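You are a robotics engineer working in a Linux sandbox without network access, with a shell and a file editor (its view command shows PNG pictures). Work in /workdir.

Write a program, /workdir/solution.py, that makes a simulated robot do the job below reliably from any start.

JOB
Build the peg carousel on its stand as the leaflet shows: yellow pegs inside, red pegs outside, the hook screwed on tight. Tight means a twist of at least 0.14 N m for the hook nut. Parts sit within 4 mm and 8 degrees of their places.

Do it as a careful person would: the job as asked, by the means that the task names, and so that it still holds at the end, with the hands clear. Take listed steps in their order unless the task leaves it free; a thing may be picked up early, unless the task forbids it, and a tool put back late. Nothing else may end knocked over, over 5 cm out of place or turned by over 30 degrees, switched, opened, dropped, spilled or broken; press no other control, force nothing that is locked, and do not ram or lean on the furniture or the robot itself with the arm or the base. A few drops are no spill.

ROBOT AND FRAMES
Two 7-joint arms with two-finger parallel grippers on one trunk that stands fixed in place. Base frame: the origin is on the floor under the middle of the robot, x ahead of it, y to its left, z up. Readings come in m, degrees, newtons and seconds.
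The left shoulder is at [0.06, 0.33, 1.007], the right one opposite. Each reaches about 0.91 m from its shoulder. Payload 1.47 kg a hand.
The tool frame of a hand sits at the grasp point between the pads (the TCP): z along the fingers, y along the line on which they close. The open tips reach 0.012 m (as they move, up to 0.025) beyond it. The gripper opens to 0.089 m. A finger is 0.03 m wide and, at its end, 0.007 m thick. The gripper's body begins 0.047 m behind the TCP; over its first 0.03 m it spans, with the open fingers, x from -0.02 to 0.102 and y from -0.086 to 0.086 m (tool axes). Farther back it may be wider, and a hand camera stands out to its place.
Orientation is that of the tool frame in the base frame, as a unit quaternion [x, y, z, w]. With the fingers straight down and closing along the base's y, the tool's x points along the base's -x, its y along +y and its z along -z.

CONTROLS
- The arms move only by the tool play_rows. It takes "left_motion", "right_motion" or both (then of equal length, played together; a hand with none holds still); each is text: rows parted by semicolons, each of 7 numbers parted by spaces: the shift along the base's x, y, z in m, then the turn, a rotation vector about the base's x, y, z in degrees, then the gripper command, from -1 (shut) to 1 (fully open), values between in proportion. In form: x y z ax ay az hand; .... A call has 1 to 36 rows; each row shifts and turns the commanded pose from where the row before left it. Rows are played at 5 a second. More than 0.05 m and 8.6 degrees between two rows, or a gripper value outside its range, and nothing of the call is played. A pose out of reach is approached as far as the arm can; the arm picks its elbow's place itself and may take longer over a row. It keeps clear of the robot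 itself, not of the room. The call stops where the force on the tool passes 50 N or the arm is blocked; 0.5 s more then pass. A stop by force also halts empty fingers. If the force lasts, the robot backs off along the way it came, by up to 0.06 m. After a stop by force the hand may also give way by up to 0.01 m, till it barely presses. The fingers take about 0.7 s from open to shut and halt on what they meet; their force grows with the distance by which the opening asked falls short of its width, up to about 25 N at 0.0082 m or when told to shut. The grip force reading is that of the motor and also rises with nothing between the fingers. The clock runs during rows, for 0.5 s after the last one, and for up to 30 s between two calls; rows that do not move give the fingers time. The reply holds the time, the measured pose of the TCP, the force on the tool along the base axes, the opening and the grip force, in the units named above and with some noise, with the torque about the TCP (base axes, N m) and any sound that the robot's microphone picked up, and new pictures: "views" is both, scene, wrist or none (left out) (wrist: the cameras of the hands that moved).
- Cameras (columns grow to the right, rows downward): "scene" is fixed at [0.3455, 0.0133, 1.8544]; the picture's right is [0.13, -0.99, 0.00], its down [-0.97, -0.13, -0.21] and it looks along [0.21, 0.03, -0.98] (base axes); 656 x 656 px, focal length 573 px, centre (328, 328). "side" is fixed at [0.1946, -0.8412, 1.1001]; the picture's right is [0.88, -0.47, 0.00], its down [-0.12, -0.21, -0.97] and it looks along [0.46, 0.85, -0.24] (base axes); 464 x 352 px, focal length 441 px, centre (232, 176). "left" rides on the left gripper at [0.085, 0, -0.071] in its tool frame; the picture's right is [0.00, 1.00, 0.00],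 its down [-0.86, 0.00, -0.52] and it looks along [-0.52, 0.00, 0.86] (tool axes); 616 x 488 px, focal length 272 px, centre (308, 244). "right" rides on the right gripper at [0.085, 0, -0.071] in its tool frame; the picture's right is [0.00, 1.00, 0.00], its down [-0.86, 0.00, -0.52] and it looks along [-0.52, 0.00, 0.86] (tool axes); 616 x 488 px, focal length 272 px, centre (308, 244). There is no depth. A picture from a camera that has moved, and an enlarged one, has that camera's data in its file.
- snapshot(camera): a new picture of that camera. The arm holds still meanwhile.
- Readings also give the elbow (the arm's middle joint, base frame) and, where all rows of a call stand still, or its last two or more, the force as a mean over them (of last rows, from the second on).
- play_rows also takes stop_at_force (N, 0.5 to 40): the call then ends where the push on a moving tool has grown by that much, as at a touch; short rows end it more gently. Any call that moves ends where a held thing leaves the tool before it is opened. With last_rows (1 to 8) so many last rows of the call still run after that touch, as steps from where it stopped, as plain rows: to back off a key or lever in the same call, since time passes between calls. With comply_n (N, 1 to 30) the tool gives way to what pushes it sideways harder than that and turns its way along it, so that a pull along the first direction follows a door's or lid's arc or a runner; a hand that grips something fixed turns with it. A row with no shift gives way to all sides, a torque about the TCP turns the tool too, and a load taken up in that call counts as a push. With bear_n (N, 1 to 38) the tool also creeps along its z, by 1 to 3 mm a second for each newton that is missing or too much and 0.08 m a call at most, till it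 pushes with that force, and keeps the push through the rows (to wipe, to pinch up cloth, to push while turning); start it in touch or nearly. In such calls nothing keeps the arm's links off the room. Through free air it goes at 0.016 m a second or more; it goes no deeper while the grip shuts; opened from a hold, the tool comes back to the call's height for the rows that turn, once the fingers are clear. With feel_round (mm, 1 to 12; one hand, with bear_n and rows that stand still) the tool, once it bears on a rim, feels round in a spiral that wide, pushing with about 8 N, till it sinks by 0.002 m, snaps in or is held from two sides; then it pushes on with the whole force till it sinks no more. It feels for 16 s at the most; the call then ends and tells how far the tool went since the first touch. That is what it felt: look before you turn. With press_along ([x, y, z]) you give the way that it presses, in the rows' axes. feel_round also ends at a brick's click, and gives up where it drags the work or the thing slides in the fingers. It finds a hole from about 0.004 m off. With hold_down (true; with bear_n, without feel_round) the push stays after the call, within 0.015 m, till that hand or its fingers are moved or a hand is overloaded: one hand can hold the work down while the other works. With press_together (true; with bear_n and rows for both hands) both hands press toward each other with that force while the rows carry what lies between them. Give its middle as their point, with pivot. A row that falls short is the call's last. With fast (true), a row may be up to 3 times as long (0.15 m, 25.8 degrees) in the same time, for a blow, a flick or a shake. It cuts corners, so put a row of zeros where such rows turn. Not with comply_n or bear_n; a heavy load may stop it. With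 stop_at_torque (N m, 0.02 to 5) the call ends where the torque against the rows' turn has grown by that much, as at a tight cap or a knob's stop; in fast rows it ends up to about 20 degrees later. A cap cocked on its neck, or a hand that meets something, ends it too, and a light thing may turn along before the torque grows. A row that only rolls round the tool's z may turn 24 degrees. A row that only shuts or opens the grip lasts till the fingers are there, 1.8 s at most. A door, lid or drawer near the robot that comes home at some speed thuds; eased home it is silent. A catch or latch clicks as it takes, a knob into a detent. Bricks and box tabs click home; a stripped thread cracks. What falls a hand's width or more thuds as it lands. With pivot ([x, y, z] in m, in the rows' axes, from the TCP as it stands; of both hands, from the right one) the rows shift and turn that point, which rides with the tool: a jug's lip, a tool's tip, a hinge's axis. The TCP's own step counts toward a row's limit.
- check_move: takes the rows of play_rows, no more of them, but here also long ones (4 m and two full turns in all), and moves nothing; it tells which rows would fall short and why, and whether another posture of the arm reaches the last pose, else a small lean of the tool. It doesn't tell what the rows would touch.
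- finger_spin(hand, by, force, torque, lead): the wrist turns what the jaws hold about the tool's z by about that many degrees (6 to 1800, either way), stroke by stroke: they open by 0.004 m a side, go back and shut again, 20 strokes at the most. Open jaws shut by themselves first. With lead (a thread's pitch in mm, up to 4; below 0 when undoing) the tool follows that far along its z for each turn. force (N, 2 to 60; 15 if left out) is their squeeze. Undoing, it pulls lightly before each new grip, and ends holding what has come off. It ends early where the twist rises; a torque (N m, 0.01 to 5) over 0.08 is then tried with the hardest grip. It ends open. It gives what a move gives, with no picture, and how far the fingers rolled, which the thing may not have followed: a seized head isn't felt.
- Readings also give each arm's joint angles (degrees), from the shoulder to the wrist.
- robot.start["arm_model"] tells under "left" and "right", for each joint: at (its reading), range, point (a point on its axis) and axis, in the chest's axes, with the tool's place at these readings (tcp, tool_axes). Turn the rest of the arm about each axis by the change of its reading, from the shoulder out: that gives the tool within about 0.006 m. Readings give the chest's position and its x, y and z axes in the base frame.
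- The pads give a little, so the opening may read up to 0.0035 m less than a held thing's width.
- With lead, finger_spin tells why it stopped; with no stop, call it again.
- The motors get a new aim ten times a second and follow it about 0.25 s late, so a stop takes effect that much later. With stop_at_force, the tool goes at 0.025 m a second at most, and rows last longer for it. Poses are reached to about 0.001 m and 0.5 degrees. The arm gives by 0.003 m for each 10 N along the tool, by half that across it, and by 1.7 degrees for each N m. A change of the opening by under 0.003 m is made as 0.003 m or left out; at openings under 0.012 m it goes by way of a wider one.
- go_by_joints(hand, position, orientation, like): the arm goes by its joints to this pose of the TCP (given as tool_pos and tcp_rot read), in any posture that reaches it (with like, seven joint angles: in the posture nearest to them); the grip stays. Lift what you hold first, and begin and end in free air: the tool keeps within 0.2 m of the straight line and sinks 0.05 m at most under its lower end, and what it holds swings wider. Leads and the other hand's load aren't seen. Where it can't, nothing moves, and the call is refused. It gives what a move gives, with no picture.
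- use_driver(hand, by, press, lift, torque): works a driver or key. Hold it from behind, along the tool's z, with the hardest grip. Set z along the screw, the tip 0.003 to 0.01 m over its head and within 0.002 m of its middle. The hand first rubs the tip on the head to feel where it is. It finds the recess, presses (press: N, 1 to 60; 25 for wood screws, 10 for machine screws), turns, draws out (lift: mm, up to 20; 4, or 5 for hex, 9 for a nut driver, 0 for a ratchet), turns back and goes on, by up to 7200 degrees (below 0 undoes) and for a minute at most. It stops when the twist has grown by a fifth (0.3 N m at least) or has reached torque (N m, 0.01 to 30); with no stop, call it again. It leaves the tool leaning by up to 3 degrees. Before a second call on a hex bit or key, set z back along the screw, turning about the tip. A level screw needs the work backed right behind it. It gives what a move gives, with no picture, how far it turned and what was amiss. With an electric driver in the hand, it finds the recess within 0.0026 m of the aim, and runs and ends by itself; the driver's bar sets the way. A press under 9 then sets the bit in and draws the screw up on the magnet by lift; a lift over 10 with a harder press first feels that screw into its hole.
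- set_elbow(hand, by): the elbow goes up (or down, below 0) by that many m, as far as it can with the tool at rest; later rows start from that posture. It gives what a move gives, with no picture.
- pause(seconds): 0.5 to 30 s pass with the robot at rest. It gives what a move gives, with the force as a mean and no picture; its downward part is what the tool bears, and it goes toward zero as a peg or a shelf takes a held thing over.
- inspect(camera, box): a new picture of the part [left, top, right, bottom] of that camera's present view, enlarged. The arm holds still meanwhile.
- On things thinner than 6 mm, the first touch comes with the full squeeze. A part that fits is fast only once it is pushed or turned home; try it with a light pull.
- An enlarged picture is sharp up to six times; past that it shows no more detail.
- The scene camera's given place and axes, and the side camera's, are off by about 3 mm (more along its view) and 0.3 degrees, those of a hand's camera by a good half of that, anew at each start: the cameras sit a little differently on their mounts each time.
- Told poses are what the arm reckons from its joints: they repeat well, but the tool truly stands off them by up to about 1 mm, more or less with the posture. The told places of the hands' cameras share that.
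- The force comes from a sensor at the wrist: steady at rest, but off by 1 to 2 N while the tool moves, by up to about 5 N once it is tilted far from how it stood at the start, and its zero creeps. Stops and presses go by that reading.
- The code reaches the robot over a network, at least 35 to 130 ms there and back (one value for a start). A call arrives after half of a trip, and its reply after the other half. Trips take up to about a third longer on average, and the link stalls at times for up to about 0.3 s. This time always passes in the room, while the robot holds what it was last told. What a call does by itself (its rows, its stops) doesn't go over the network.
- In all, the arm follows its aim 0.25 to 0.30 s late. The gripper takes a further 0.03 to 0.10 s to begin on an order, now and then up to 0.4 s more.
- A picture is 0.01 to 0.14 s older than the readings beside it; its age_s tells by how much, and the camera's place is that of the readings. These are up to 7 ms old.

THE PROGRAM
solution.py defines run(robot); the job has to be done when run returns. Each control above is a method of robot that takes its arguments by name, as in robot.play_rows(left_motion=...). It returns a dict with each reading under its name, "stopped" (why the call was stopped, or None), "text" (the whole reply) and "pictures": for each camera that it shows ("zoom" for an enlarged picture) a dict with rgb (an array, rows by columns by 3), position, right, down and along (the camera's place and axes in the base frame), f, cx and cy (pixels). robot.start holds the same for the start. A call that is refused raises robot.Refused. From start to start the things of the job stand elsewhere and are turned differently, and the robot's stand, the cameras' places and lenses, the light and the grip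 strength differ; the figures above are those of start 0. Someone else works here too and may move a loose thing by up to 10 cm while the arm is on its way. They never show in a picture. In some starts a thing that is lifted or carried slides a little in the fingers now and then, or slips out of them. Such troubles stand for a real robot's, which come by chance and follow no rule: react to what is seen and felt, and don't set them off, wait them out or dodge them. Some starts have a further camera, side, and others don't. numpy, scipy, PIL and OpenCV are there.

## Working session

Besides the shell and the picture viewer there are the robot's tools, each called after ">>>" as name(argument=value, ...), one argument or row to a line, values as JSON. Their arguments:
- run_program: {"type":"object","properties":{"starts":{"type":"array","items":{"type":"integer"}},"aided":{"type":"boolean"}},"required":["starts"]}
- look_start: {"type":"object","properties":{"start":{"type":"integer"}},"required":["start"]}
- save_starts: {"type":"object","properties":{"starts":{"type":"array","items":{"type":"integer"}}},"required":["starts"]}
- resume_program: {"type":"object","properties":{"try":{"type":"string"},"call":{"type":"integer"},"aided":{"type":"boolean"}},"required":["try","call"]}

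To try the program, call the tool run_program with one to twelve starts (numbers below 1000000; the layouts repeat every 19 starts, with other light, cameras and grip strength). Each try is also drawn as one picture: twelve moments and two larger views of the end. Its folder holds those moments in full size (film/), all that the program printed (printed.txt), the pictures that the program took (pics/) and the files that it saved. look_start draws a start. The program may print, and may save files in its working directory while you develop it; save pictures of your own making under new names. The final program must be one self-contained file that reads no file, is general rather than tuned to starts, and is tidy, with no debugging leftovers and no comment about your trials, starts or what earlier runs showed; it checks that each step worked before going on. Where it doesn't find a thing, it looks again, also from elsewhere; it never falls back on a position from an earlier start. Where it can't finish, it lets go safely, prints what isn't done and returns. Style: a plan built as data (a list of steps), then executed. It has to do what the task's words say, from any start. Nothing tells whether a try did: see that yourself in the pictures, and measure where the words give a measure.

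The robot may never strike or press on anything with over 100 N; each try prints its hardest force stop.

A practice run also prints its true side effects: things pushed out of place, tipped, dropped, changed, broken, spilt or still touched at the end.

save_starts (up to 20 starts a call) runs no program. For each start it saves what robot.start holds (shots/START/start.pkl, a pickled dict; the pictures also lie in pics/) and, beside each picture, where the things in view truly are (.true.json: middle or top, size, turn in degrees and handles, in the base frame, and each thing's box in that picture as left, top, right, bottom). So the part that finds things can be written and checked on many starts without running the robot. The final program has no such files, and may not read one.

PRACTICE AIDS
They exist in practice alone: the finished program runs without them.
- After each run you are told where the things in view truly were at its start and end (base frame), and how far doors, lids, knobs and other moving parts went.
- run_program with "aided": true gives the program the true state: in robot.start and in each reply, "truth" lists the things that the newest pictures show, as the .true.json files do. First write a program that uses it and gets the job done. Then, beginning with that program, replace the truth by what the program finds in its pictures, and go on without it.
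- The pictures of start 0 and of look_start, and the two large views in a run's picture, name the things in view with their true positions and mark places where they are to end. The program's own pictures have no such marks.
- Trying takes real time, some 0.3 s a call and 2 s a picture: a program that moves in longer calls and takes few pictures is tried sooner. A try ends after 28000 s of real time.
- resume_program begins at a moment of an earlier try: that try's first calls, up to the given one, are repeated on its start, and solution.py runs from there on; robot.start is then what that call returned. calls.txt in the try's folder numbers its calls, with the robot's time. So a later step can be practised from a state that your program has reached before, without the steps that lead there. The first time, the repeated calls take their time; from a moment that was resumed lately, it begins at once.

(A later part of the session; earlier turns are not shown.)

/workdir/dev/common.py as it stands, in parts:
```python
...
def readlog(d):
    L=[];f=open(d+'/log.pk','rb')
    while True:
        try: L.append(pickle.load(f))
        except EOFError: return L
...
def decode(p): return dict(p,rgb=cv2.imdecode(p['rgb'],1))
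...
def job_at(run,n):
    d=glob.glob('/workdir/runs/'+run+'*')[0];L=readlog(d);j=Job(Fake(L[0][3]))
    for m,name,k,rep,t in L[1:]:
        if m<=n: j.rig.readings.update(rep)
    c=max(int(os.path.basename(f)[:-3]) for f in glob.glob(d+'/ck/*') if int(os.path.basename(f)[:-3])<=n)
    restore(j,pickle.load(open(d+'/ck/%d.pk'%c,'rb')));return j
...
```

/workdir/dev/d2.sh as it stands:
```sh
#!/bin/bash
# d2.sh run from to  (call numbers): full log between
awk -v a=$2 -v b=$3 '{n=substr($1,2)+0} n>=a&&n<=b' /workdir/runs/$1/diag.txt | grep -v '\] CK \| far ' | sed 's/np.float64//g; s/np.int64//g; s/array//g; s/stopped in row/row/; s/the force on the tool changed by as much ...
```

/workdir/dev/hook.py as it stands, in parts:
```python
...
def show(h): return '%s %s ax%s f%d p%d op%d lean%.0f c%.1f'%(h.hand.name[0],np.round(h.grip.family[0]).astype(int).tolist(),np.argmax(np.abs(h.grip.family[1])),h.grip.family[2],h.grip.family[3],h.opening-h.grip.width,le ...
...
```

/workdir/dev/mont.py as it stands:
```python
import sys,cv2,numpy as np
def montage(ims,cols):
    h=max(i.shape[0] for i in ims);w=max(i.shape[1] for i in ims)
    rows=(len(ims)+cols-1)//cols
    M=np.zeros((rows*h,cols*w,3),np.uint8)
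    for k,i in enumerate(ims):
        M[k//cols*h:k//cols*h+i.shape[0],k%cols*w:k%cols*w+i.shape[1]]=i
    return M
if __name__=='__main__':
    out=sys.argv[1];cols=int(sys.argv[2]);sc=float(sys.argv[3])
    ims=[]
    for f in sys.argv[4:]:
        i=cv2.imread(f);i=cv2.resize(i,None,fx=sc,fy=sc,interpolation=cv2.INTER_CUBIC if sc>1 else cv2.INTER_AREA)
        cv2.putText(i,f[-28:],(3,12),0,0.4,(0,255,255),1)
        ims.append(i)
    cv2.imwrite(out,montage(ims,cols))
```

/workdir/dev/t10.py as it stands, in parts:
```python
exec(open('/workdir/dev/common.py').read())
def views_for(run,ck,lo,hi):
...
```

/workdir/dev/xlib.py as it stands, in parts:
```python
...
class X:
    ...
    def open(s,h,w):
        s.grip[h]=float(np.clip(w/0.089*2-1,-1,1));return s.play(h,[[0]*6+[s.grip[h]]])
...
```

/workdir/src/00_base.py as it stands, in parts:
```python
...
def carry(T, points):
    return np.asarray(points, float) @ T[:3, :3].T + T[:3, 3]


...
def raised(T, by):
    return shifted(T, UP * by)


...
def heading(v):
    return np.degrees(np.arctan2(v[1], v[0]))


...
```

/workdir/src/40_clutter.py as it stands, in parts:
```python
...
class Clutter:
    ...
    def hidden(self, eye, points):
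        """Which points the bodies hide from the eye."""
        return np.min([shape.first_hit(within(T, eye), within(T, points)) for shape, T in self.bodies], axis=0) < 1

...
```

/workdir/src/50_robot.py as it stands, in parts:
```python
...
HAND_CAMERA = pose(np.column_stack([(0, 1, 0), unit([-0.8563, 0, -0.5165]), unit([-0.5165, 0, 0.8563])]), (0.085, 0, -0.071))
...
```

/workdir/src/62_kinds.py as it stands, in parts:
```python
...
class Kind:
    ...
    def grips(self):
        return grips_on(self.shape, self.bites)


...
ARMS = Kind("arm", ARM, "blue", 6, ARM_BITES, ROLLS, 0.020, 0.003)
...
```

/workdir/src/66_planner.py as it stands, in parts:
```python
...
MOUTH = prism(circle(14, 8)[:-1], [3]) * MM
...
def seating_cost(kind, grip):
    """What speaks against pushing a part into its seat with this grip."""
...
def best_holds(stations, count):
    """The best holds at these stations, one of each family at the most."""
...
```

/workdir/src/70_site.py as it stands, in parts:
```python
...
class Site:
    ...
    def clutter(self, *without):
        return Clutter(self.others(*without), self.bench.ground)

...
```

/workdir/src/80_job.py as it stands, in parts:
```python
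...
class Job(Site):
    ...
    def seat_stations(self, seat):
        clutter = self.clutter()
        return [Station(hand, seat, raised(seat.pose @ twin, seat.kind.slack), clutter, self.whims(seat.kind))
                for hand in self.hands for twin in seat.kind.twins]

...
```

```bash
cd /workdir && dev/d2.sh 036_start17 665 726; echo; dev/d2.sh 036_start1 1208 1231
```

```text
666 refit red peg 0.96 118 [-0. 0.5 0.6 0.2 0.2 0.8]
669 seized 16.0 [-0.5 0.1 0.5] 28.0
672 in hand 0.89 [ 1.3 1.1 -0.3 -1.1 0.4 0.8]
672 host [0.9] 159 [-0.6 -2. 0.5 0.2 0.9 -0.8]
674 lined up 0.90 [ 0.5 3.3 -1. -0.2 -0.9 -0.8] left [ 0.8 0.2 57.4 0.1 -0. 0.2]
677 lowered, left 42.3 [-0.1 -0.1 0.1] [0.04 0.02 0.04]
678 unlike [10.6 14.6 18.7 21.7 23.7] 5418
679 lowered, left 19.2 [-0.1 -0.3 -0.2] [ 0.07 -0.01 0.06]
680 unlike [17.7 27.8 33. 37.8 41.1] 4276
681 TRUE True ('tilt 0.0 z -0.5 n6', 'gap', [(-0.0), (-0.0), (0.0), (0.0), (-0.0), (0.0), (18.0), (-0.0), (0.0)])
684 host [0.73, 0.13, 0.28, 0.04, 0.15, 0.72, 0.75] 141 [-0.3 -1.6 0.1 0.1 0.3 0. ]
684 check red peg [0.58, 0.94] 81 beside 0.0 proud 5.8 askew 3.3
687 press 5.0 [(([-0.3, -0.2, 5.1]), (1.2)), (([0.3, 0.3, 0.3]), (0.7))] 0.7
688 press -1.0 [(([ 0.1, -0.3, 0.8]), (4.2)), (([-0.1, -1. , 0. ]), (2.0))] 3.7
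689 pressed to 0.4
690 TRUE ('tilt 0.3 z -0.8 n6', 'gap', [(0.2), (0.1), (0.5), (0.6), (0.2), (0.5), (4.6), (-0.0), (0.9)])
690 plan ('red peg', ([ 0.679, -0.12 , 0.799]), ([33., -0., 0.]), 'r [0, 0, 6] ax1 f-1 p0 op14 lean0 c0.4', '->', -93, 'r [0, 0, 6] ax1 f-1 p0 op14 lean0 c0.4', []) 0.4s
693 refit red peg 0.96 116 [-0.2 -0.8 -0.2 0. -0.2 0.3]
696 seized 16.0 [ 0.1 -0.4 0. ] 27.7
699 in hand 0.93 [-1.1 0.1 -0.8 -0.8 -0.2 -0. ]
699 host [0.91] 146 [-1.5 0. -0. 0. 0.7 -1.7]
701 lined up 0.91 [-1.4 -3. -1.2 0. 0.7 -1.7] left [-0.9 0. 57.4 -0. -0.2 -0.1]
704 lowered, left 42.3 [-0.2 0. 0. ] [ 0.03 -0.01 0.04]
705 unlike [10.6 11.6 13.1 15.1 17.5] 3503
706 lowered, left 19.6 [ 0.2 0. -0.1] [0.03 0.01 0.03]
707 unlike [ 7.9 15.3 20.5 25.2 29.5] 2448
708 TRUE True ('tilt 0.3 z -0.8 n6', 'gap', [(0.2), (0.1), (0.5), (0.6), (0.2), (16.8), (0.5), (4.6), (-0.0), (0.9)])
711 host [0.85] 176 [-1.3 0.5 0.6 0.1 0.5 0. ]
711 check red peg [0.86] 83 beside 0.4 proud 14.0 askew 0.9
714 press 5.0 [(([ 0.9, -0.2, 5.8]), (2.0)), (([0.1, 0.2, 0.6]), (0.7))] 1.8
715 press -1.0 [(([-0.2, -0.6, -0.7]), (2.2)), (([ 0. , 0.1, -0.3]), (0.9))] 2.0
716 press -3.0 [(([-0.7, 0.8, -2.7]), (2.8)), (([-0.2, -0.1, -1.5]), (1.7))] 2.6
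717 press -5.0 [(([ 0.6, 0.4, -4.3]), (4.0)), (([-0.2, -0.2, -2.4]), (2.8))] 3.8
718 press -7.0 [(([ 0.6, -0.3, -5.7]), (5.0)), (([ 0. , 0. , -2.7]), (2.8))] 4.8
719 pressed to -4.2
720 TRUE ('tilt 0.0 z -1.0 n6', 'gap', [(0.5), (0.5), (0.5), (0.5), (0.5), (0.5), (0.5), (4.5), (0.5), (-0.5)])
720 level
724 star [0.64, 0.65, 0.63, 0.65, 0.64, 0.67, 0.65, 0.65, 0.63] 550 [-0.4 -0.7 -0.3 -0.2 -0.6 1.2]
724 look_over

1208 in hand 0.88 [-0.9 -0.9 0.6 0.8 0.1 -0.6]
1208 host [0.15, 0.03, 0.8] 183 [ 0.3 -2.2 -0. -0.1 0.3 -1.3]
1209 lined up 0.80 [ 0.4 -4.4 -0.6 -0.1 0.3 -1.3] left [-0.4 -0. 56.3 0.3 0.3 -0.1]
1212 lowered, left 42.0 [0.2 0.1 0.3] [-0.1 -0.08 0.02]
1213 unlike [ 7.5 13.8 18. 20. 21.2] 2762
1214 lowered, left 19.7 [-0.2 -0.2 -0.1] [-0.05 -0.11 0.02]
1215 unlike [10.4 19.9 23.3 24.9 26.2] 2642
1216 TRUE True ('tilt 0.3 z -0.5 n6', 'gap', [(-0.3), (-0.3), (-0.2), (0.3), (0.2), (19.5), (-0.2), (0.3), (0.3), (-0.4)])
1219 host [0.75, 0.08, 0.27, 0.02, 0.1, 0.75, 0.75, 0.75, 0.76] 167 [ 0.4 -1.2 0. 0.1 -0. 0. ]
1219 check red peg [0.72, 0.77] 64 beside 0.1 proud 6.3 askew 2.2
1222 press 5.0 [(([0.1, 0.8, 5.6]), (0.4)), (([ 0.6, -0.2, 0.1]), (-0.9))] 0.8
1223 press -1.0 [(([-0.4, -0.3, 0.1]), (3.0)), (([-0.3, 0.4, 0.4]), (0.8))] 3.4
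1224 pressed to 0.3
1225 TRUE ('tilt 0.0 z -1.0 n6', 'gap', [(0.5), (-0.5), (0.5), (0.5), (0.5), (7.5), (0.5), (0.5), (0.5), (-0.5)])
1225 level
1228 star [0.74, 0.73, 0.74, 0.73, 0.73, 0.73, 0.74, 0.74, 0.74] 560 [-1.6 -0.8 -0.7 -0.3 0.2 0.5]
1228 look_over
1231 refit arm 0.50 165 [ 0.1 -0.1 -0.1 0.1 0.1 0.6]
1231 refit arm 0.88 144 [ 0.1 0.1 -0.2 -0. 0. -0. ]
1231 refit arm 0.90 148 [ 0.3 0.2 -0.1 0. 0. 0.6]
1231 refit arm 0.75 143 [ 0. -0.1 -0.1 -0. 0. -0.4]
1231 refit arm 0.76 190 [ 0.1 0.1 -0.1 -0.1 0. 0.3]
1231 refit arm 0.84 143 [ 0.2 0.1 -0.1 0. 0. 0.1]
1231 refit hook 1.00 102 [ 0.1 0.1 0.3 0.3 -0. 2. ]
1231 refit yellow peg 0.84 58 [ 0. -0.1 -0. 0. -0. 0. ]
1231 refit yellow peg 0.91 83 [-0. -0. 0. -0.2 0.3 -0.2]
1231 refit yellow peg 0.89 85 [ 0.1 0.1 -0.1 -0. 0.2 0.6]
1231 refit yellow peg 0.92 58 [ 0.1 0.1 -0. -0. -0. 0.1]
1231 refit yellow peg 0.92 82 [-0.2 -0.1 0. -0.1 0.1 0.5]
1231 refit yellow peg 0.54 86 [-0.3 0.2 0. -0. -0.1 0.9]
1231 refit red peg 0.76 58 [-0. -0. -0.1 0. 0. 0.5]
1231 refit red peg 0.78 82 [ 0. 0. -0. 0.1 -0.1 -0.8]
1231 refit red peg 0.86 82 [-0.1 -0.6 0.2 -0. -0.2 -1.4]
1231 refit red peg 0.85 73 [-0.1 -0.1 -0. 0.1 0. -1.6]
1231 refit red peg 0.87 82 [-0.3 -0.1 0. -0.1 0.3 -0. ]
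1231 refit red peg 0.93 84 [0.1 0. 0. 0.1 0.2 0.6]
```

```bash
cd /workdir && for s in 16 17 1; do echo "== $s"; grep -B2 "SETBACK" runs/036_start$s/diag.txt | grep -v "CK\|^--" | sed 's/np.float64//g; s/array//g; s/  */ /g' | cut -c1-200; done; dev/d2.sh 036_start16 700 826 | grep -v "refit \(arm\|yellow\|red\)" | tail -32
```

```text
== 16
[258 489] plan ('hook', ([ 0.405, -0.126, 0.779]), ([-113., -74., 179.]), 'l [21, 0, 6] ax2 f1 p180 op13 lean16 c0.6', '->', 90, 'r [0, 0, 57] ax1 f-1 p0 op14 lean0 c0.0', [(3.0)]) 3.1s
[261 502] refit hook 0.06 159 [ 0. 0. 0.2 -0.1 -0. 0. ]
[763 1538] refit red peg 0.72 38 [-0.2 0.6 -0.1 0. -0. -0. ]
[763 1538] refit red peg 0.78 50 [-0.6 -0.4 -0. 0. 0. -1.1]
[775 1564] check hook [0.18, 0.16, 0.12] 108 beside 0.8 proud 6.2 askew 1.4
[778 1574] check hook [0.43, 0.25, 0.24] 146 beside 2.2 proud 6.6 askew 2.3
== 17
[222 389] plan ('hook', ([0.504, 0.237, 0.777]), ([-151., -79., -141.]), 'r [21, 0, 6] ax2 f1 p165 op12 lean12 c0.4', '->', 0, 'l [0, 0, 57] ax1 f1 p0 op14 lean0 c0.0', [(3.1)]) 2.9s
[224 395] refit hook 0.44 164 [ 0.7 2.3 -0.8 2.8 0.2 0.4]
[486 939] plan ('yellow peg', ([ 0.452, -0.015, 0.782]), ([-88., 1., 174.]), 'r [0, 0, -36] ax1 f1 p180 op14 lean6 c0.4', '->', -93, 'l [0, 0, 6] ax1 f-1 p345 op14 lean15 c0.3', [(3.9)]) 5.3s
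[489 953] refit yellow peg 0.35 99 [-0.7 -0.4 -0. -0.3 0. -1.2]
== 1
[268 438] inserted: beside 0.5 proud 16.1 askew 0.4
[270 444] far 0 0
[306 492] plan None 1.3s
[306 492] free
[616 1061] plan ('yellow peg', ([ 0.757, -0.366, 0.796]), ([-136., 1., -2.]), 'r [0, 0, 6] ax1 f1 p30 op14 lean31 c0.8', '->', 27, 'r [0, 0, 6] ax1 f1 p30 op12 lean30 c1.8', []) 1.3s
[620 1072] refit yellow peg 0.23 51 [-1.4 -1.1 0.1 0. 0.7 -0.2]
[887 1482] plan ('red peg', ([ 0.552, -0.272, 0.799]), ([56., 0., -0.]), 'l [0, 0, 6] ax0 f1 p330 op14 lean30 c2.0', '->', 27, 'l [0, 0, 6] ax0 f1 p330 op14 lean30 c2.4', []) 2.6s
[890 1493] refit red peg 0.24 117 [ 0.5 0.2 -0.1 -0. -0.3 0.1]
761 refit hook 0.30 76 [ 0.4 -0.1 0.1 0.1 -0. -0. ]
763 check hook [0.36, 0.47, 0.2] 148 beside 2.4 proud 6.0 askew 1.6
764 SETBACK in look_over : a part has come loose
764 level
766 star [0.64, 0.62, 0.64, 0.64, 0.63, 0.6, 0.62, 0.64, 0.64] 549 [ 3.1 0.1 0.7 -0.1 -0.2 0.1]
766 bench [ 0.58 -0.0092 0.8176] [29.9 0. 0. ] [-0.0205 -0.0004 -0.069 ]
773 survey arm[] yellow peg[] red peg[] hook[]
773 tighten
775 check hook [0.18, 0.16, 0.12] 108 beside 0.8 proud 6.2 askew 1.4
778 check hook [0.43, 0.25, 0.24] 146 beside 2.2 proud 6.6 askew 2.3
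783 SETBACK in tighten : the fingers have missed the hook's ring
785 level
787 star [0.62, 0.6, 0.62, 0.62, 0.6, 0.59, 0.59, 0.62, 0.63] 547 [ 2.9 -0. 0.6 -0.1 -0.2 -0. ]
787 bench [ 0.58 -0.0092 0.8176] [29.9 0. 0. ] [-0.0205 -0.0004 -0.069 ]
794 survey arm[] yellow peg[] red peg[] hook[]
794 tighten
796 check hook [0.19, 0.51, 0.16] 107 beside 1.0 proud 1.8 askew 1.4
800 stop: row 2 (left hand): the torque grew by the amount asked; the commanded pose is now the measured one
801 twist 0.36000000000000004
801 stroke -102 3 [0.3 1.7 1.1] [-0.14 -0.01 0.34]
804 check hook [0.34, 0.25, 0.19] 98 beside 0.8 proud 0.7 askew 1.9
808 check hook [0.22, 0.39, 0.18] 147 beside 2.1 proud 6.9 askew 1.5
810 check hook [0.32, 0.26, 0.07] 104 beside 1.0 proud -2.4 askew 2.9
814 check hook [0.66, 0.65, 0.28] 119 beside 2.0 proud 3.4 askew 0.4
814 level
816 star [0.56, 0.56, 0.55, 0.57, 0.56, 0.52, 0.53, 0.58, 0.58] 549 [ 3.1 0.1 0.2 -0.2 -0.3 -1.5]
816 level
818 star [0.61, 0.62, 0.61, 0.6, 0.61, 0.6, 0.55, 0.61, 0.62] 539 [ 3.1 -0.1 0. -0.4 -0.2 -0. ]
818 look_over
820 refit hook 0.26 76 [ 0.3 -0.2 0. -0. 0. 0.3]
822 check hook [0.24, 0.34, 0.23] 148 beside 2.3 proud 6.7 askew 0.8
824 check hook [0.49, 0.31, 0.09] 105 beside 1.7 proud -2.1 askew 2.1
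```

```bash
cd /workdir && cat > dev/pk.py <<'E'
import sys,glob,cv2,numpy as np
# pk.py run:call ...  -> dev/m1.png of the fit shots at these call numbers
ims=[]
for a in sys.argv[1:]:
    r,n=a.split(':') if ':' in a else (r,a)
    fs=sorted(glob.glob('/workdir/runs/%s/fits/%04d_*'%(r,int(n)-1)))
    if fs: ims.append(cv2.resize(cv2.imread(fs[0]),(440,350),interpolation=cv2.INTER_AREA))
    else: print('none',a)
while len(ims)%3: ims.append(ims[0]*0)
cv2.imwrite('/workdir/dev/m1.png',np.vstack([np.hstack(ims[k:k+3]) for k in range(0,len(ims),3)]))
E
python dev/pk.py 036_start16:761 763 775 778 796 814 036_start17:224 489 036_start1:890
```

```text
(no output)
```

View /workdir/dev/m1.png

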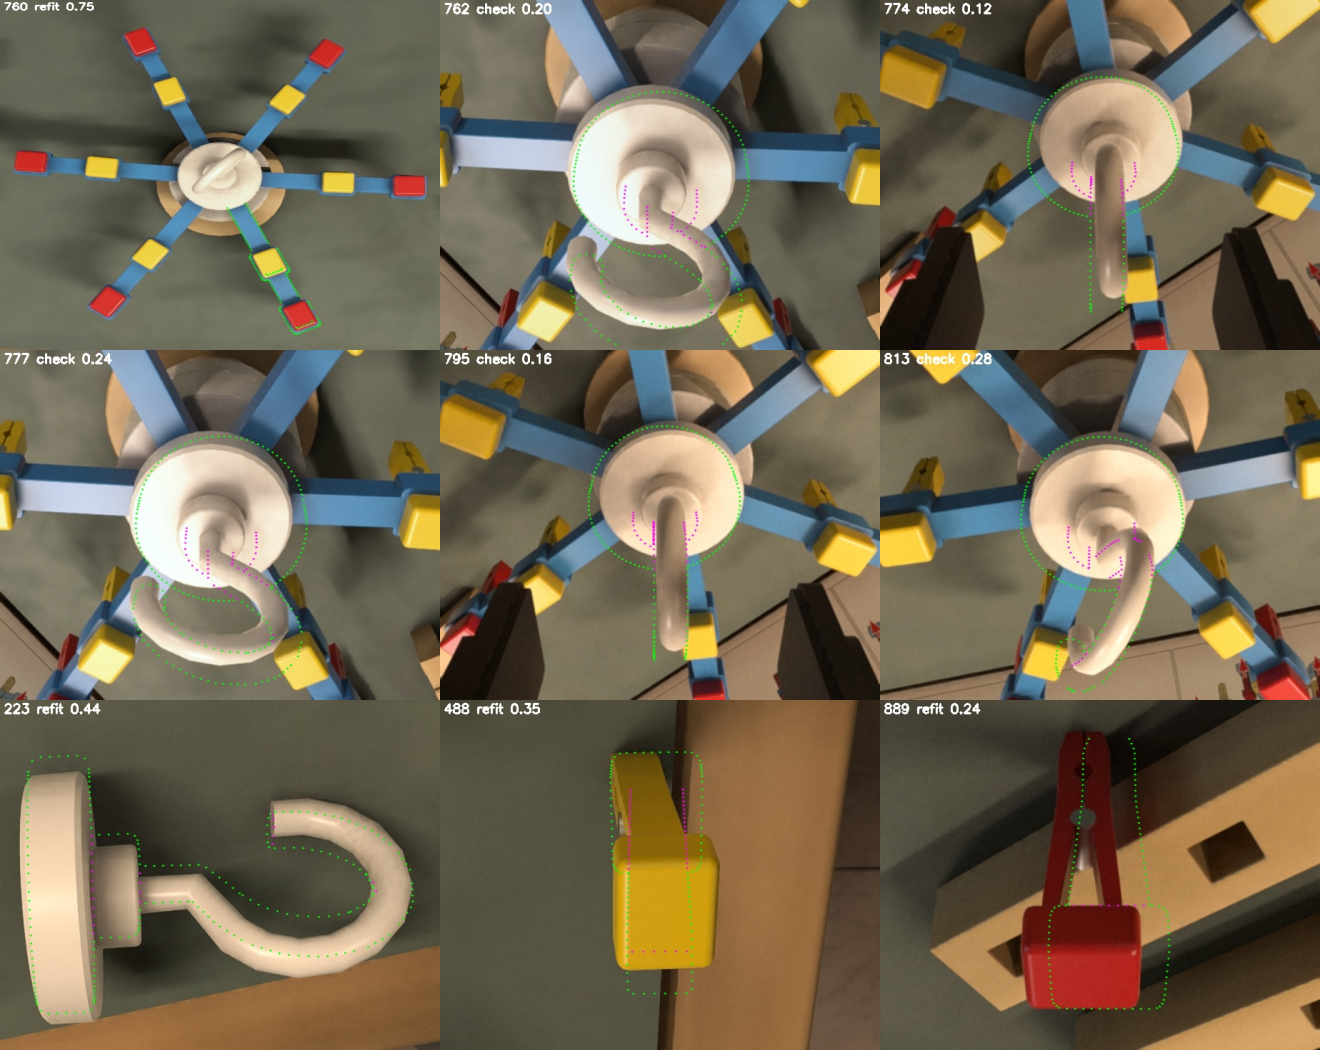

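```bash
cd /workdir && grep "host\|star\|stroke\|] plan" runs/036_start16/diag.txt | sed 's/np.float64//g; s/array//g; s/  */ /g' | cut -c1-90 | sed 's/\] plan (\(.\{8\}\).*/ \1/' | awk 'NR<62' | tr '\n' ';' | cut -c1-3800; echo; dev/d2.sh 036_start7 0 330 150 | grep -v "refit\|look around\|TRUE\|level\|bench"
```

```text
[87 163 'arm', (;[96 184] host [0.97] 173 [-0.8 0.9 -0.2 0. 0.1 -0.1];[105 195 'arm', (;[113 210] host [0.96] 151 [-1.5 0.3 0.4 -0. -0. -0.3];[125 232 'arm', (;[133 252] host [0.95] 123 [-1.1 0.6 0.3 0. -0. 0.4];[138 257] host [0.95] 126 [-1.1 0.7 0.2 0. -0. 0. ];[148 277] host [0.95] 124 [-1.1 0.3 0.3 0. -0. 0.1];[158 288 'arm', (;[166 308] host [0.32] 26 [-0. -0.2 -0.3 -0. 0. -0. ];[168 310] host [0.94] 95 [-0.7 1.2 0.4 -0. 0. -0. ];[183 331] host [0.29] 26 [ 0.2 0.3 0. 0. -0. -0. ];[185 332] host [0.91] 101 [ 3.3 -0.5 0.2 0. 0. 0.3];[205 378 'arm', (;[216 410] host [0.14, 0.22, 0.09, 0.14, 0.11, 0.79] 98 [ 4.6 -1.7 0.2 0. -0. 0.3];[228 430 'arm', (;[247 477] host [0.25, 0.18, 0.24, 0.19, 0.19, 0.74, 0.76] 97 [ 4.5 -2.1 0.3 -0. 0. 2.9];[258 489 'hook', ;[264 514] star [0.59, 0.58, 0.25, 0.58, 0.6, 0.61, 0.55, 0.57, 0.56] 868 [ 3.1 0.4 -0.1 -0;[301 555 'hook', ;[322 619] host [0.12] 28 [ 0. 0. -0. 0. -0. -0.];[324 621] host [0.04, 0.12, 0.09, 0.05, 0.14, 0.53, 0.58, 0.63, 0.2, 0.6] 60 [ 4.8 -2. 0.2;[354 698] stroke -54 164 [2.9 0.8 0.6] [-0.05 -0.37 0.02];[358 710] stroke -70 180 [2.9 1.7 0.8] [ 0.09 -0.52 0.01];[362 722] stroke -70 180 [ 2.6 -0.8 0.8] [-0.19 -0.58 -0.01];[366 734] stroke -70 180 [2.7 1.3 0.5] [-0.1 -0.4 0.01];[370 745] stroke -70 180 [ 2.1 1.7 -0.8] [ 0.13 -0.38 0.01];[374 756] stroke -70 180 [1.4 0.8 0.5] [-0.11 -0.53 0.02];[378 768] stroke -70 180 [1.9 0.3 1. ] [-0.05 -0.3 0. ];[382 782] stroke -70 180 [2.5 0.6 0.8] [ 0.02 -0.4 0.01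];[386 794] stroke -70 180 [ 2.8 -0.2 0.7] [-0.09 -0.46 0.01];[390 805] stroke -70 180 [2.1 1.7 0.6] [-0.03 -0.47 0.01];[395 817] stroke -70 149 [0.8 0.8 1. ] [-0.14 0.02 0.27];[400 827] star [0.71, 0.71, 0.29, 0.71, 0.72, 0.67, 0.71, 0.7, 0.71] 738 [ 3.5 0.2 0.4 0.1;[400 827 'yellow ;[408 847] host [0.1, 0.49, 0.06, 0.09, 0.07, 0.89] 188 [-3.2 0.7 0. -0.1 0.1 1.7];[419 858] host [0.75, 0.14, 0.18, 0.1, 0.06, 0.78] 204 [-3.1 -0.1 -0.2 0.2 0.1 0.1];[426 879 'yellow ;[435 903] host [0.03, 0.02, 0.19, 0.05, 0.04, 0.9] 200 [ 4.4 -2.6 0.4 0.2 0.4 0.1];[449 917] host [0.13, 0.01, 0.61, 0.05, 0.08, 0.83] 189 [ 4.3 -2.7 0.1 -0. 0.4 0. ];[456 938 'yellow ;[465 961] host [0.12, 0.08, 0.91] 187 [ 0.4 -5.3 0.5 0.4 0.3 0.3];[477 974] host [0.2, 0.08, 0.84] 189 [ 0.3 -5.5 0.3 0.1 0.2 0.4];[485 994 'yellow ;[494 1016] host [0.94] 241 [-0.8 3.6 1.1 -0.2 0.9 -2.6];[506 1029] host [0.16, 0.86] 217 [-1. 4.8 0.9 -0.6 0.6 0.1];[513 1048 'yellow ;[522 1069] host [0.11, 0.03, 0.21, 0.0, 0.05, 0.9] 207 [-4.2 -3.3 0.8 -0.3 0.6 0.8];[533 1081] host [0.14, 0.04, 0.34, 0.03, 0.14, 0.86] 204 [-4. -3.6 0.9 -0.2 0.4 -0. ];[540 1101 'yellow ;[559 1143] host [0.48, 0.03, 0.91] 204 [ 2.2 1.9 0.3 0.2 0.2 -4. ];[570 1155] host [0.04, 0.82] 191 [ 1.9 3.3 0.6 -0.3 0.4 -0. ];[578 1179 'red peg;[587 1199] host [0.0, 0.18, 0.07, 0.78] 198 [-3. 1.9 0. 0.1 0.1 4. ];[598 1210] host [0.77] 157 [-2.8 0.7 0.3 0. -0. 0. ];[608 1234 'red peg;[618 1260] host [0.15, 0.06, 0.67, 0.09, 0.39, 0.91] 109 [ 3.6 -2.5 -0.2 0.3 0.8 -0.9];[629 1271] host [0.63, 0.01, 0.63, 0.01, 0.09, 0.76] 166 [ 4. -2. 0.5 0.2 0.6 -0.2];[639 1294 'red peg;[648 1316] host [0.64, 0.1, 0.25, 0.08, 0.17, 0.89] 137 [ 0.5 -4.5 -0.2 0.2 0.4 2.1];[660 1329] host [0.1, 0.06, 0.79] 164 [ 0.5 -5.2 0.7 0.1 0.4 0. ];

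57 survey arm[73, 90, 91, 92, 92, 96] yellow peg[83, 87, 88, 91, 92, 93] red peg[81, 83, 90, 90, 92, 97] hook[92]
57 park yellow peg [0.713 0.067 0.798]
64 seized 15.6 [-0.4 0. 0.6] 28.0
67 in hand 0.71 [-1.7 0.5 -1.5 -0. -0. -0. ]
69 lowered, left -0.7 [-0.3 0. 2.5] [-0.01 0.18 0.05]
72 park yellow peg [ 0.655 -0.049 0.798]
77 seized 16.4 [-0.4 -0.1 1. ] 28.3
80 in hand 0.89 [-0.9 0.4 -0.3 0.9 0. 0.4]
82 lowered, left -1.1 [ 0. -0.4 0.1] [-0.01 0.07 0.03]
85 park hook [0.653 0.197 0.777]
90 seized 8.0 [0.2 0.2 0.4] 27.8
93 in hand 1.18 [-7.3 1.5 28.6 0.5 4. 0.9]
95 lowered, left 0.2 [-0.2 -0.6 1.1] [0.02 0.06 0.02]
98 plan ('arm', ([0.72 , 0.38 , 0.769]), ([-65., 11., 0.]), 'l [12, 0, 6] ax1 f1 p0 op14 lean11 c0.2', '->', 30, 'l [12, 0, 6] ax1 f1 p0 op12 lean0 c1
103 seized 12.0 [ 0.6 0.2 -0.1] 28.5
107 in hand 0.71 [ 0.6 -0.8 1. 0.6 -0.8 0.2]
107 host [0.97] 172 [ 0.3 -0.6 0.1 0. 0. 0. ]
108 lined up 0.97 [ 0.3 -0.6 0.1 0. 0. 0. ] left [ 0.3 -0.3 27.1 -0.1 0.1 0. ]
110 lowered, left 0.6 [1.8 1.4 0.8] [ 0.07 -0.13 0. ]
111 in hand 0.82 [ 0.1 0.1 0.2 -0.2 0.1 -0.2]
111 inserted: beside 0.6 proud 0.4 askew 0.1
114 check arm [0.91] 262 beside 0.9 proud -0.8 askew 1.7
115 plan ('arm', ([0.504, 0.506, 0.769]), ([-95., 11., 0.]), 'l [12, 0, 6] ax1 f1 p0 op14 lean11 c0.5', '->', 150, 'l [12, 0, 6] ax1 f1 p0 op12 lean0 
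120 seized 12.0 [ 0.4 0.6 -0.1] 27.7
123 in hand 0.74 [ 2.2 0.6 -0.3 -0.5 0.1 -0.2]
123 host [0.97] 146 [-0.4 -0.7 0.5 -0. -0. -0. ]
124 lined up 0.97 [-0.4 0.7 0.4 -0. 0. -0. ] left [-0.5 0.3 27.9 0.6 -0. -0.2]
126 lowered, left 0.6 [-1.3 0.3 5.2] [-0.01 0.03 0. ]
127 in hand 0.57 [ 0.1 -0. 1.3 0. -0.8 -0.1]
127 inserted: beside 0.4 proud -0.6 askew 0.8
130 check arm [0.91] 262 beside 0.6 proud 0.5 askew 2.3
131 plan ('arm', ([0.554, 0.158, 0.769]), ([109., 10., -1.]), 'l [12, 0, 6] ax1 f1 p15 op13 lean26 c1.5', '->', -90, 'l [12, 0, 6] ax1 f1 p15 op13 lea
136 seized 12.4 [-0.8 -0.3 0.8] 27.3
139 in hand 0.67 [-1.4 0.4 -0.8 -0.4 2.9 0. ]
139 host [0.9] 144 [-0.4 -0.9 0.4 0. -0. -0.2]
141 in hand 0.71 [-1.1 -0. 1.4 -0.1 -0.3 -0.2]
141 host [0.92] 143 [-0.4 -1. 0.1 0. -0. 0. ]
143 lined up 0.92 [ 1.1 0.1 0.1 -0. 0. -0.1] left [-0.1 0.7 27.5 0.3 -0.1 0. ]
145 lowered, left -0.6 [ 0.1 0. -0.7] [-0.07 0.07 0.02]
146 in hand 0.80 [ 0.3 0.2 -0.4 0.1 0.2 -0. ]
146 inserted: beside 0.6 proud -0.1 askew 0.5
149 check arm [0.92] 267 beside 0.9 proud 1.1 askew 2.1
150 plan ('arm', ([0.574, 0.314, 0.771]), ([ 0., -0., 0.]), 'l [54, 0, 6] ax1 f-1 p0 op14 lean0 c0.5', '->', -30, 'l [54, 0, 6] ax1 f-1 p0 op14 lean0 
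155 seized 18.8 [0.1 2.4 0. ] 28.1
156 stop: row 7 (left hand): the held thing left the tool; the commanded pose is now the measured one
156 SETBACK in pick : the arm slipped out of the fingers
195 survey arm[73, 92, 94] yellow peg[83, 87, 88, 91, 93, 94] red peg[81, 83, 90, 90, 92, 97] hook[82]
195 plan ('arm', ([0.574, 0.49 , 0.771]), ([ 0., -0., 0.]), 'l [54, 0, 6] ax1 f-1 p0 op13 lean0 c0.5', '->', -30, 'l [54, 0, 6] ax1 f-1 p0 op14 lean0 
201 seized 18.8 [ 0. 0. -0.2] 27.8
204 in hand 0.84 [-0.2 0.8 -0.9 0.4 -0.6 0. ]
204 host [0.78] 18 [-0.8 -0.3 0.3 -0. 0. -0. ]
206 host [0.95] 90 [-0.3 -0.4 0. 0. 0. -0.8]
208 lined up 0.95 [ 0.2 -0.8 -0. -0. 0. -0.8] left [-0.5 0.1 27.4 -0.3 -0.1 -0.1]
210 lowered, left 16.2 [ 0.2 -0.6 0.4] [ 0.03 -0.03 0. ]
211 in hand 0.81 [-0. 0.3 -2. 0.1 -2.6 -0.3]
211 inserted: beside 0.0 proud 18.2 askew 2.8
214 in hand 0.90 [-0.8 0.1 0.1 -0.1 0.1 -0.5]
216 in hand 0.85 [ 0.8 -0.3 -0.4 0.1 -0.3 0.6]
216 host [0.79] 19 [-0.6 -0.3 0.2 0. 0. 0.2]
218 host [0.95] 91 [-0.2 -0.3 -0. -0. 0. 0.3]
220 lined up 0.95 [ 0.1 -0.2 -0. -0. 0. 0.3] left [-0. -0.5 26.8 0. -0.1 -0.2]
222 lowered, left 16.5 [0.4 0.1 0. ] [0.03 0.05 0. ]
223 in hand 0.80 [ 0. -0.1 -3.4 0. -3.6 -0.1]
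223 inserted: beside 0.8 proud 19.9 askew 4.1
225 in hand 0.83 [ 0. 0.1 -0.7 0. -0.4 -0. ]
225 host [0.78] 18 [-0.5 -0.2 0. -0. -0. 0.4]
227 host [0.2, 0.2, 0.15, 0.1, 0.15, 0.2, 0.2, 0.15, 0.1, 0.15] 35 [-0.1 0.3 0. -0. 0. -0. ]
229 host [0.14, 0.11, 0.14, 0.11, 0.08, 0.15, 0.09, 0.15, 0.14, 0.08] 68 [-0.1 0.1 0.1 -0. 0. -0.2]
231 host [0.14, 0.1, 0.13, 0.08, 0.17, 0.11, 0.14, 0.1, 0.08, 0.12] 67 [-0.2 -0.2 0.1 0. 0. -4.9]
233 host [0.14, 0.14, 0.15, 0.17, 0.17, 0.19, 0.13, 0.12, 0.14, 0.17] 89 [-0.4 -1.1 -0.4 0. 0. 0.4]
235 host [0.14, 0.17, 0.18, 0.13, 0.11, 0.14, 0.15, 0.16, 0.13, 0.12] 91 [ 0. 0.1 0.1 0. 0. -2.4]
235 host [0.78] 18 [-0.5 -0.2 0. -0. -0. 0.4]
238 lined up 0.78 [-0.1 -0.3 0. 0. -0. 0.4] left [-0.2 0.3 27.1 0.1 0.5 0.1]
240 lowered, left -1.0 [ 0.7 -0.2 -0.4] [0.02 0.05 0. ]
241 in hand 0.80 [-0.3 0. 0.3 -0.2 -0.3 0.1]
241 inserted: beside 0.9 proud -1.3 askew 0.5
244 check arm [0.07, 0.05, 0.04] 269 beside 0.2 proud 2.8 askew 1.6
246 check arm [0.12, 0.06, 0.02] 233 beside 0.1 proud 0.0 askew 1.5
248 check arm [0.02, 0.0, 0.0] 223 beside 0.0 proud -0.1 askew 0.3
251 check arm [0.01, 0.0, 0.05] 205 beside 0.0 proud 14.6 askew 1.0
251 SETBACK in settle : the arm is not in its place
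274 survey arm[90, 91, 94] yellow peg[83, 87, 88, 91, 93, 94] red peg[81, 83, 90, 90, 92, 97] hook[82]
274 park arm [0.595 0.085 0.822]
281 seized 12.0 [-0.3 0. -0.3] 27.7
284 in hand 0.49 [ 1.1 -0.4 -1.2 0.2 0.3 -0.1]
286 lowered, left 24.1 [ 0.4 -0.2 1. ] [ 0.01 -0.02 0. ]
287 SETBACK in set_down : something lies where the arm was to be set down
287 put away
288 SETBACK in go : the right arm has no free way
288 put away
290 in hand 0.49 [-1.4 -0.1 -0.2 0.3 0.1 0.1]
292 lowered, left 14.9 [-0.1 -0.1 1.5] [-0.02 0.03 0. ]
293 SETBACK in set_down : something lies where the arm was to be set down
293 put away
295 in hand 0.90 [ 0.1 0. 0.5 0.2 -0.3 0. ]
297 lowered, left 2.5 [-1.5 0. -5.2] [-0.05 0.03 -0.02]
```

```bash
cd /workdir && dev/d2.sh 036_start16 158 200 150; cat > dev/pc.py <<'E'
exec(open('/workdir/dev/common.py').read())
# pc.py run:n ... -> dev/m1.png of the raw pictures of these calls (log numbers)
ims=[];last=None
for a in sys.argv[1:]:
    r,n=a.split(':') if ':' in a else (r,a)
    if r!=last: L={x[0]:x for x in readlog('/workdir/runs/'+r)};last=r
    m=max(k for k in L if k<int(n) and L[k][1]=='inspect')
    im=cv2.resize(decode(L[m][3]['pictures']['zoom'])['rgb'][...,::-1],(440,350),interpolation=cv2.INTER_AREA).copy();cv2.putText(im,'%d %s'%(m+1,L[m][2]['camera']),(5,18),0,.6,(255,255,255),2);ims.append(im)
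while len(ims)%3: ims.append(ims[0]*0)
cv2.imwrite('/workdir/dev/m1.png',np.vstack([np.hstack(ims[k:k+3]) for k in range(0,len(ims),3)]))
E
python dev/pc.py 036_start7:204 211 218 223 225 227 231 241 246
```

```text
158 TRUE ('tilt 0.0 z -1.0 n3', 'gap', [])
158 plan ('arm', ([0.458, 0.438, 0.765]), ([-111., 10., 1.]), 'l [12, 0, 6] ax1 f-1 p0 op14 lean10 c0.9', '->', -30, 'l [12, 0, 6] ax1 f-1 p0 op12 lea
160 refit arm 0.68 249 [-0.3 0.1 -0.4 0.2 -0.7 0.1]
163 seized 11.9 [-0.8 -0.2 0.8] 28.0
166 in hand 0.91 [-2. 0.5 3.7 0.7 2.5 0.4]
166 host [0.32] 26 [-0. -0.2 -0.3 -0. 0. -0. ]
168 host [0.94] 95 [-0.7 1.2 0.4 -0. 0. -0. ]
172 lined up 0.94 [-1.4 -0. 0.3 -0. 0. -0. ] left [ 0.2 -0.5 28.3 -0.1 0.3 -0. ]
177 lowered, left 18.0 [ 2.1 6.1 -11.3] [0.01 0.03 0.06]
178 in hand 0.54 [-12.3 0. 4.1 0. -26.6 -0.2]
178 inserted: beside 11.2 proud 14.3 askew 26.5
181 in hand 0.51 [ 9.6 0.2 -16.9 -0.2 -15.1 -0.6]
183 in hand 0.89 [-1.5 0.1 0.8 -0.3 -0.3 0.1]
183 host [0.29] 26 [ 0.2 0.3 0. 0. -0. -0. ]
185 host [0.91] 101 [ 3.3 -0.5 0.2 0. 0. 0.3]
186 lined up 0.91 [2.1 2.7 0.2 0. 0.1 0.3] left [ 0.1 -0.3 27.7 0.2 0. -0.1]
188 lowered, left 0.2 [-0.2 0.2 0.3] [-0.09 0.09 -0.09]
189 in hand 0.88 [-0.6 -0. -0.1 -0.5 0.5 -0.2]
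189 inserted: beside 0.8 proud -0.1 askew 0.6
192 check arm [0.28, 0.38, 0.37] 261 beside 1.1 proud 8.2 askew 4.0
195 check arm [0.17, 0.29, 0.07] 228 beside 0.6 proud 7.2 askew 1.2
197 check arm [0.13, 0.31, 0.17] 243 beside 0.5 proud 8.5 askew 4.8
200 check arm [0.45, 0.28, 0.2] 189 beside 0.4 proud 4.0 askew 3.9
```

View /workdir/dev/m1.png

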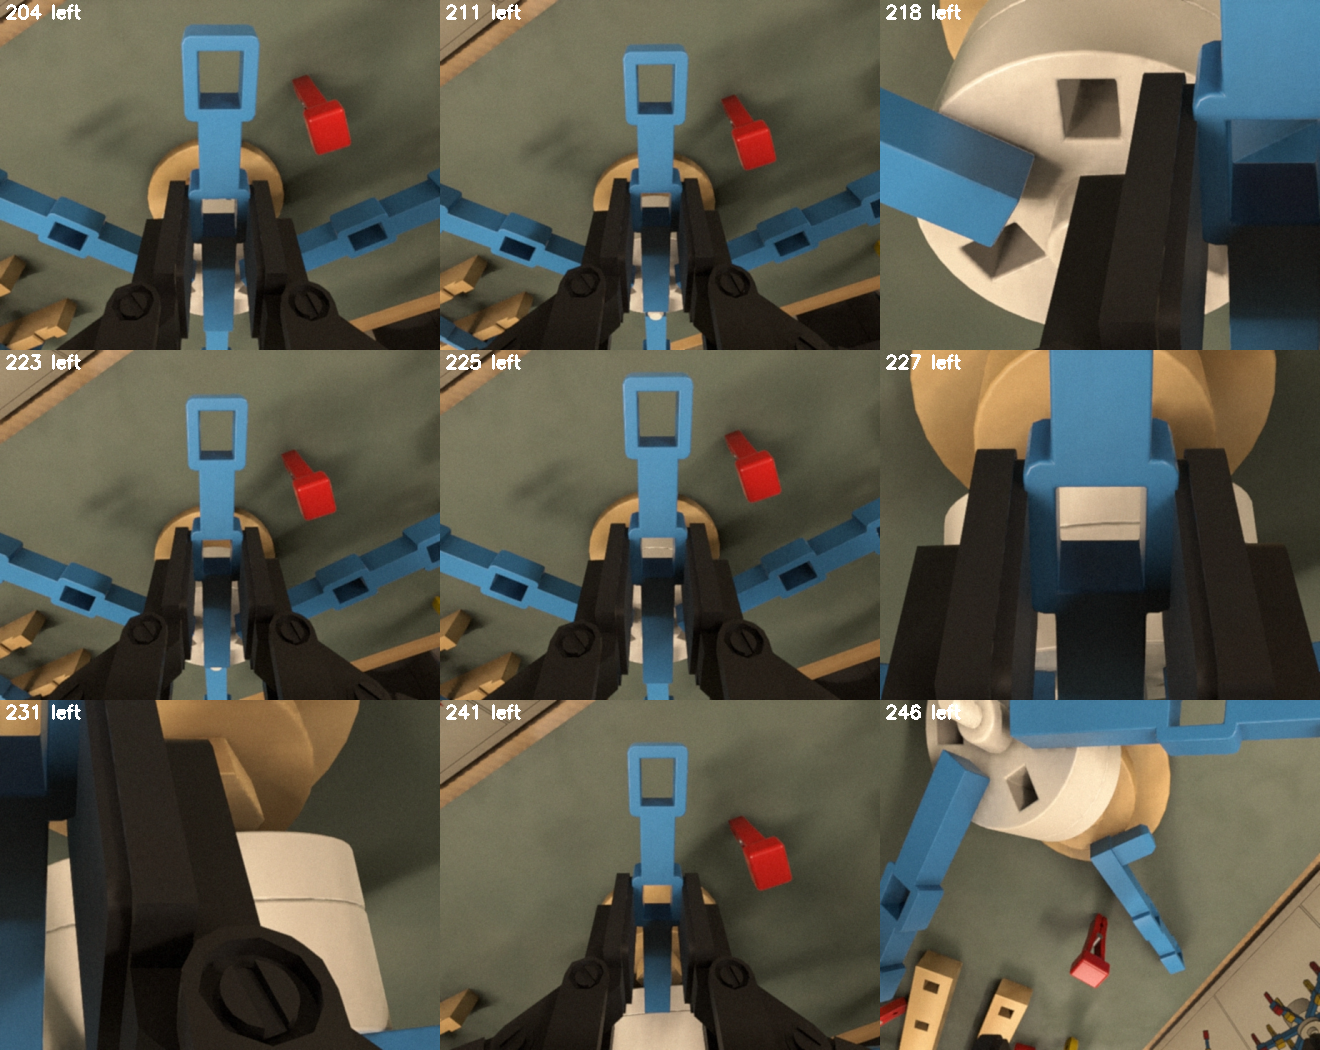

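```bash
cd /workdir && cat > /tmp/a.py <<'E'
exec(open('/workdir/dev/common.py').read())
j=job_at('036_start7',150)
for seat in [s for s in j.arm_seats if not s.part]:
    print('slot',round(heading((seat.pose-j.bench.hub)[:3,3])))
    for st in j.seat_stations(seat):
        for h in best_holds([st],3):
            k=st.grips.index(h.grip);hid=st.clutter.hidden((raised(h.tool,.028)@HAND_CAMERA)[:3,3],carry(seat.pose,MOUTH)).mean()
            print('  ',show(h),h.grip.offset,'grip %.1f seat %.1f rough %.1f hid %.1f'%(h.grip.cost,seating_cost(ARMS,h.grip),st.rough[k],3*hid))
E
python /tmp/a.py; grep -h "plan ('arm" runs/036_start1[67]/diag.txt runs/036_start1/diag.txt runs/034_start[34]/diag.txt| sed "s/.*), '/'/; s/np.float64//" | sed -n '4,6p;10,12p;16,18p'| cut -c1-130
```

```text
slot 90
   l [12, 0, 6] ax1 f1 p0 op12 lean0 c1.7 (7, 4.5) grip 0.1 seat 0.9 rough 1.1 hid 0.4
   l [25, 0, 6] ax1 f1 p0 op12 lean0 c1.7 (-7, 4.5) grip 0.2 seat 0.9 rough 1.1 hid 0.4
   l [12, 0, 6] ax1 f1 p15 op11 lean15 c1.9 (7, 4.5) grip 0.1 seat 1.0 rough 1.3 hid 0.4
   r [12, 0, 6] ax1 f1 p345 op11 lean15 c2.7 (7, 1.5) grip 1.1 seat 0.7 rough 2.1 hid 0.4
   r [12, 0, 6] ax1 f-1 p15 op11 lean15 c3.4 (-7, 1.5) grip 1.1 seat 1.7 rough 3.1 hid 0.0
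   r [25, 0, 6] ax1 f1 p345 op10 lean15 c3.6 (0, 1.5) grip 0.6 seat 1.1 rough 2.1 hid 0.4
slot -150
   l [12, 0, 6] ax1 f1 p0 op12 lean0 c1.7 (7, 4.5) grip 0.1 seat 0.9 rough 1.1 hid 0.4
   l [25, 0, 6] ax1 f1 p0 op12 lean0 c1.7 (-7, 4.5) grip 0.2 seat 0.9 rough 1.1 hid 0.4
   l [12, 0, 6] ax1 f1 p15 op11 lean15 c1.9 (7, 4.5) grip 0.1 seat 1.0 rough 1.3 hid 0.4
   r [12, 0, 6] ax1 f1 p0 op12 lean0 c1.7 (7, 4.5) grip 0.1 seat 0.9 rough 1.1 hid 0.4
   r [25, 0, 6] ax1 f1 p0 op12 lean0 c1.7 (-7, 4.5) grip 0.2 seat 0.9 rough 1.1 hid 0.4
   r [12, 0, 6] ax1 f1 p15 op11 lean15 c2.1 (7, 4.5) grip 0.1 seat 1.0 rough 1.5 hid 0.4
slot -30
   l [12, 0, 6] ax1 f-1 p0 op12 lean0 c2.3 (-7, 4.5) grip 0.1 seat 1.9 rough 2.1 hid 0.0
   l [25, 0, 6] ax1 f-1 p0 op12 lean0 c2.3 (7, 4.5) grip 0.2 seat 1.9 rough 2.1 hid 0.0
   l [12, 0, 6] ax1 f1 p0 op12 lean0 c3.2 (7, 4.5) grip 0.1 seat 0.9 rough 2.7 hid 0.4
   r [12, 0, 6] ax1 f1 p345 op11 lean15 c2.9 (7, 1.5) grip 1.1 seat 0.7 rough 2.3 hid 0.4
   r [12, 0, 6] ax1 f-1 p15 op11 lean15 c3.5 (-7, 1.5) grip 1.1 seat 1.7 rough 3.3 hid 0.0
   r [12, 0, 6] ax1 f-1 p45 op11 lean45 c3.6 (-12, 9) grip 0.2 seat 1.8 rough 3.3 hid 0.0
'l [12, 0, 6] ax1 f-1 p0 op14 lean10 c0.9', '->', -30, 'l [12, 0, 6] ax1 f-1 p0 op12 lean0 c2.3', []) 1.8s
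'r [54, 0, 6] ax1 f1 p345 op14 lean15 c0.9', '->', 90, 'r [54, 0, 6] ax1 f1 p345 op14 lean15 c3.6', []) 1.4s
'l [77, 0, 6] ax2 f1 p255 op12 lean8 c0.5', '->', -149, 'r [12, 0, 6] ax1 f1 p0 op12 lean0 c1.7', [(3.2)]) 1.9s
'l [54, 0, 6] ax1 f-1 p0 op11 lean0 c0.9', '->', -31, 'l [54, 0, 6] ax1 f-1 p0 op14 lean0 c4.7', []) 1.9s
'l [77, 0, 6] ax2 f1 p285 op14 lean5 c0.3', '->', -150, 'r [12, 0, 6] ax1 f1 p0 op12 lean0 c1.7', [(3.2)]) 2.6s
'l [54, 0, 6] ax1 f1 p135 op13 lean31 c1.0', '->', 90, 'r [12, 0, 6] ax1 f1 p345 op11 lean15 c2.6', [(3.7)]) 3.0s
'l [54, 0, 6] ax1 f-1 p15 op13 lean15 c1.3', '->', -31, 'l [54, 0, 6] ax1 f-1 p15 op14 lean15 c4.3', []) 1.4s
'l [54, 0, 6] ax1 f1 p0 op14 lean0 c0.4', '->', 90, 'l [54, 0, 6] ax1 f1 p0 op14 lean0 c3.5', []) 1.0s
'l [12, 0, 6] ax1 f1 p0 op13 lean11 c1.6', '->', -151, 'l [12, 0, 6] ax1 f1 p0 op12 lean0 c1.7', []) 2.2s
```

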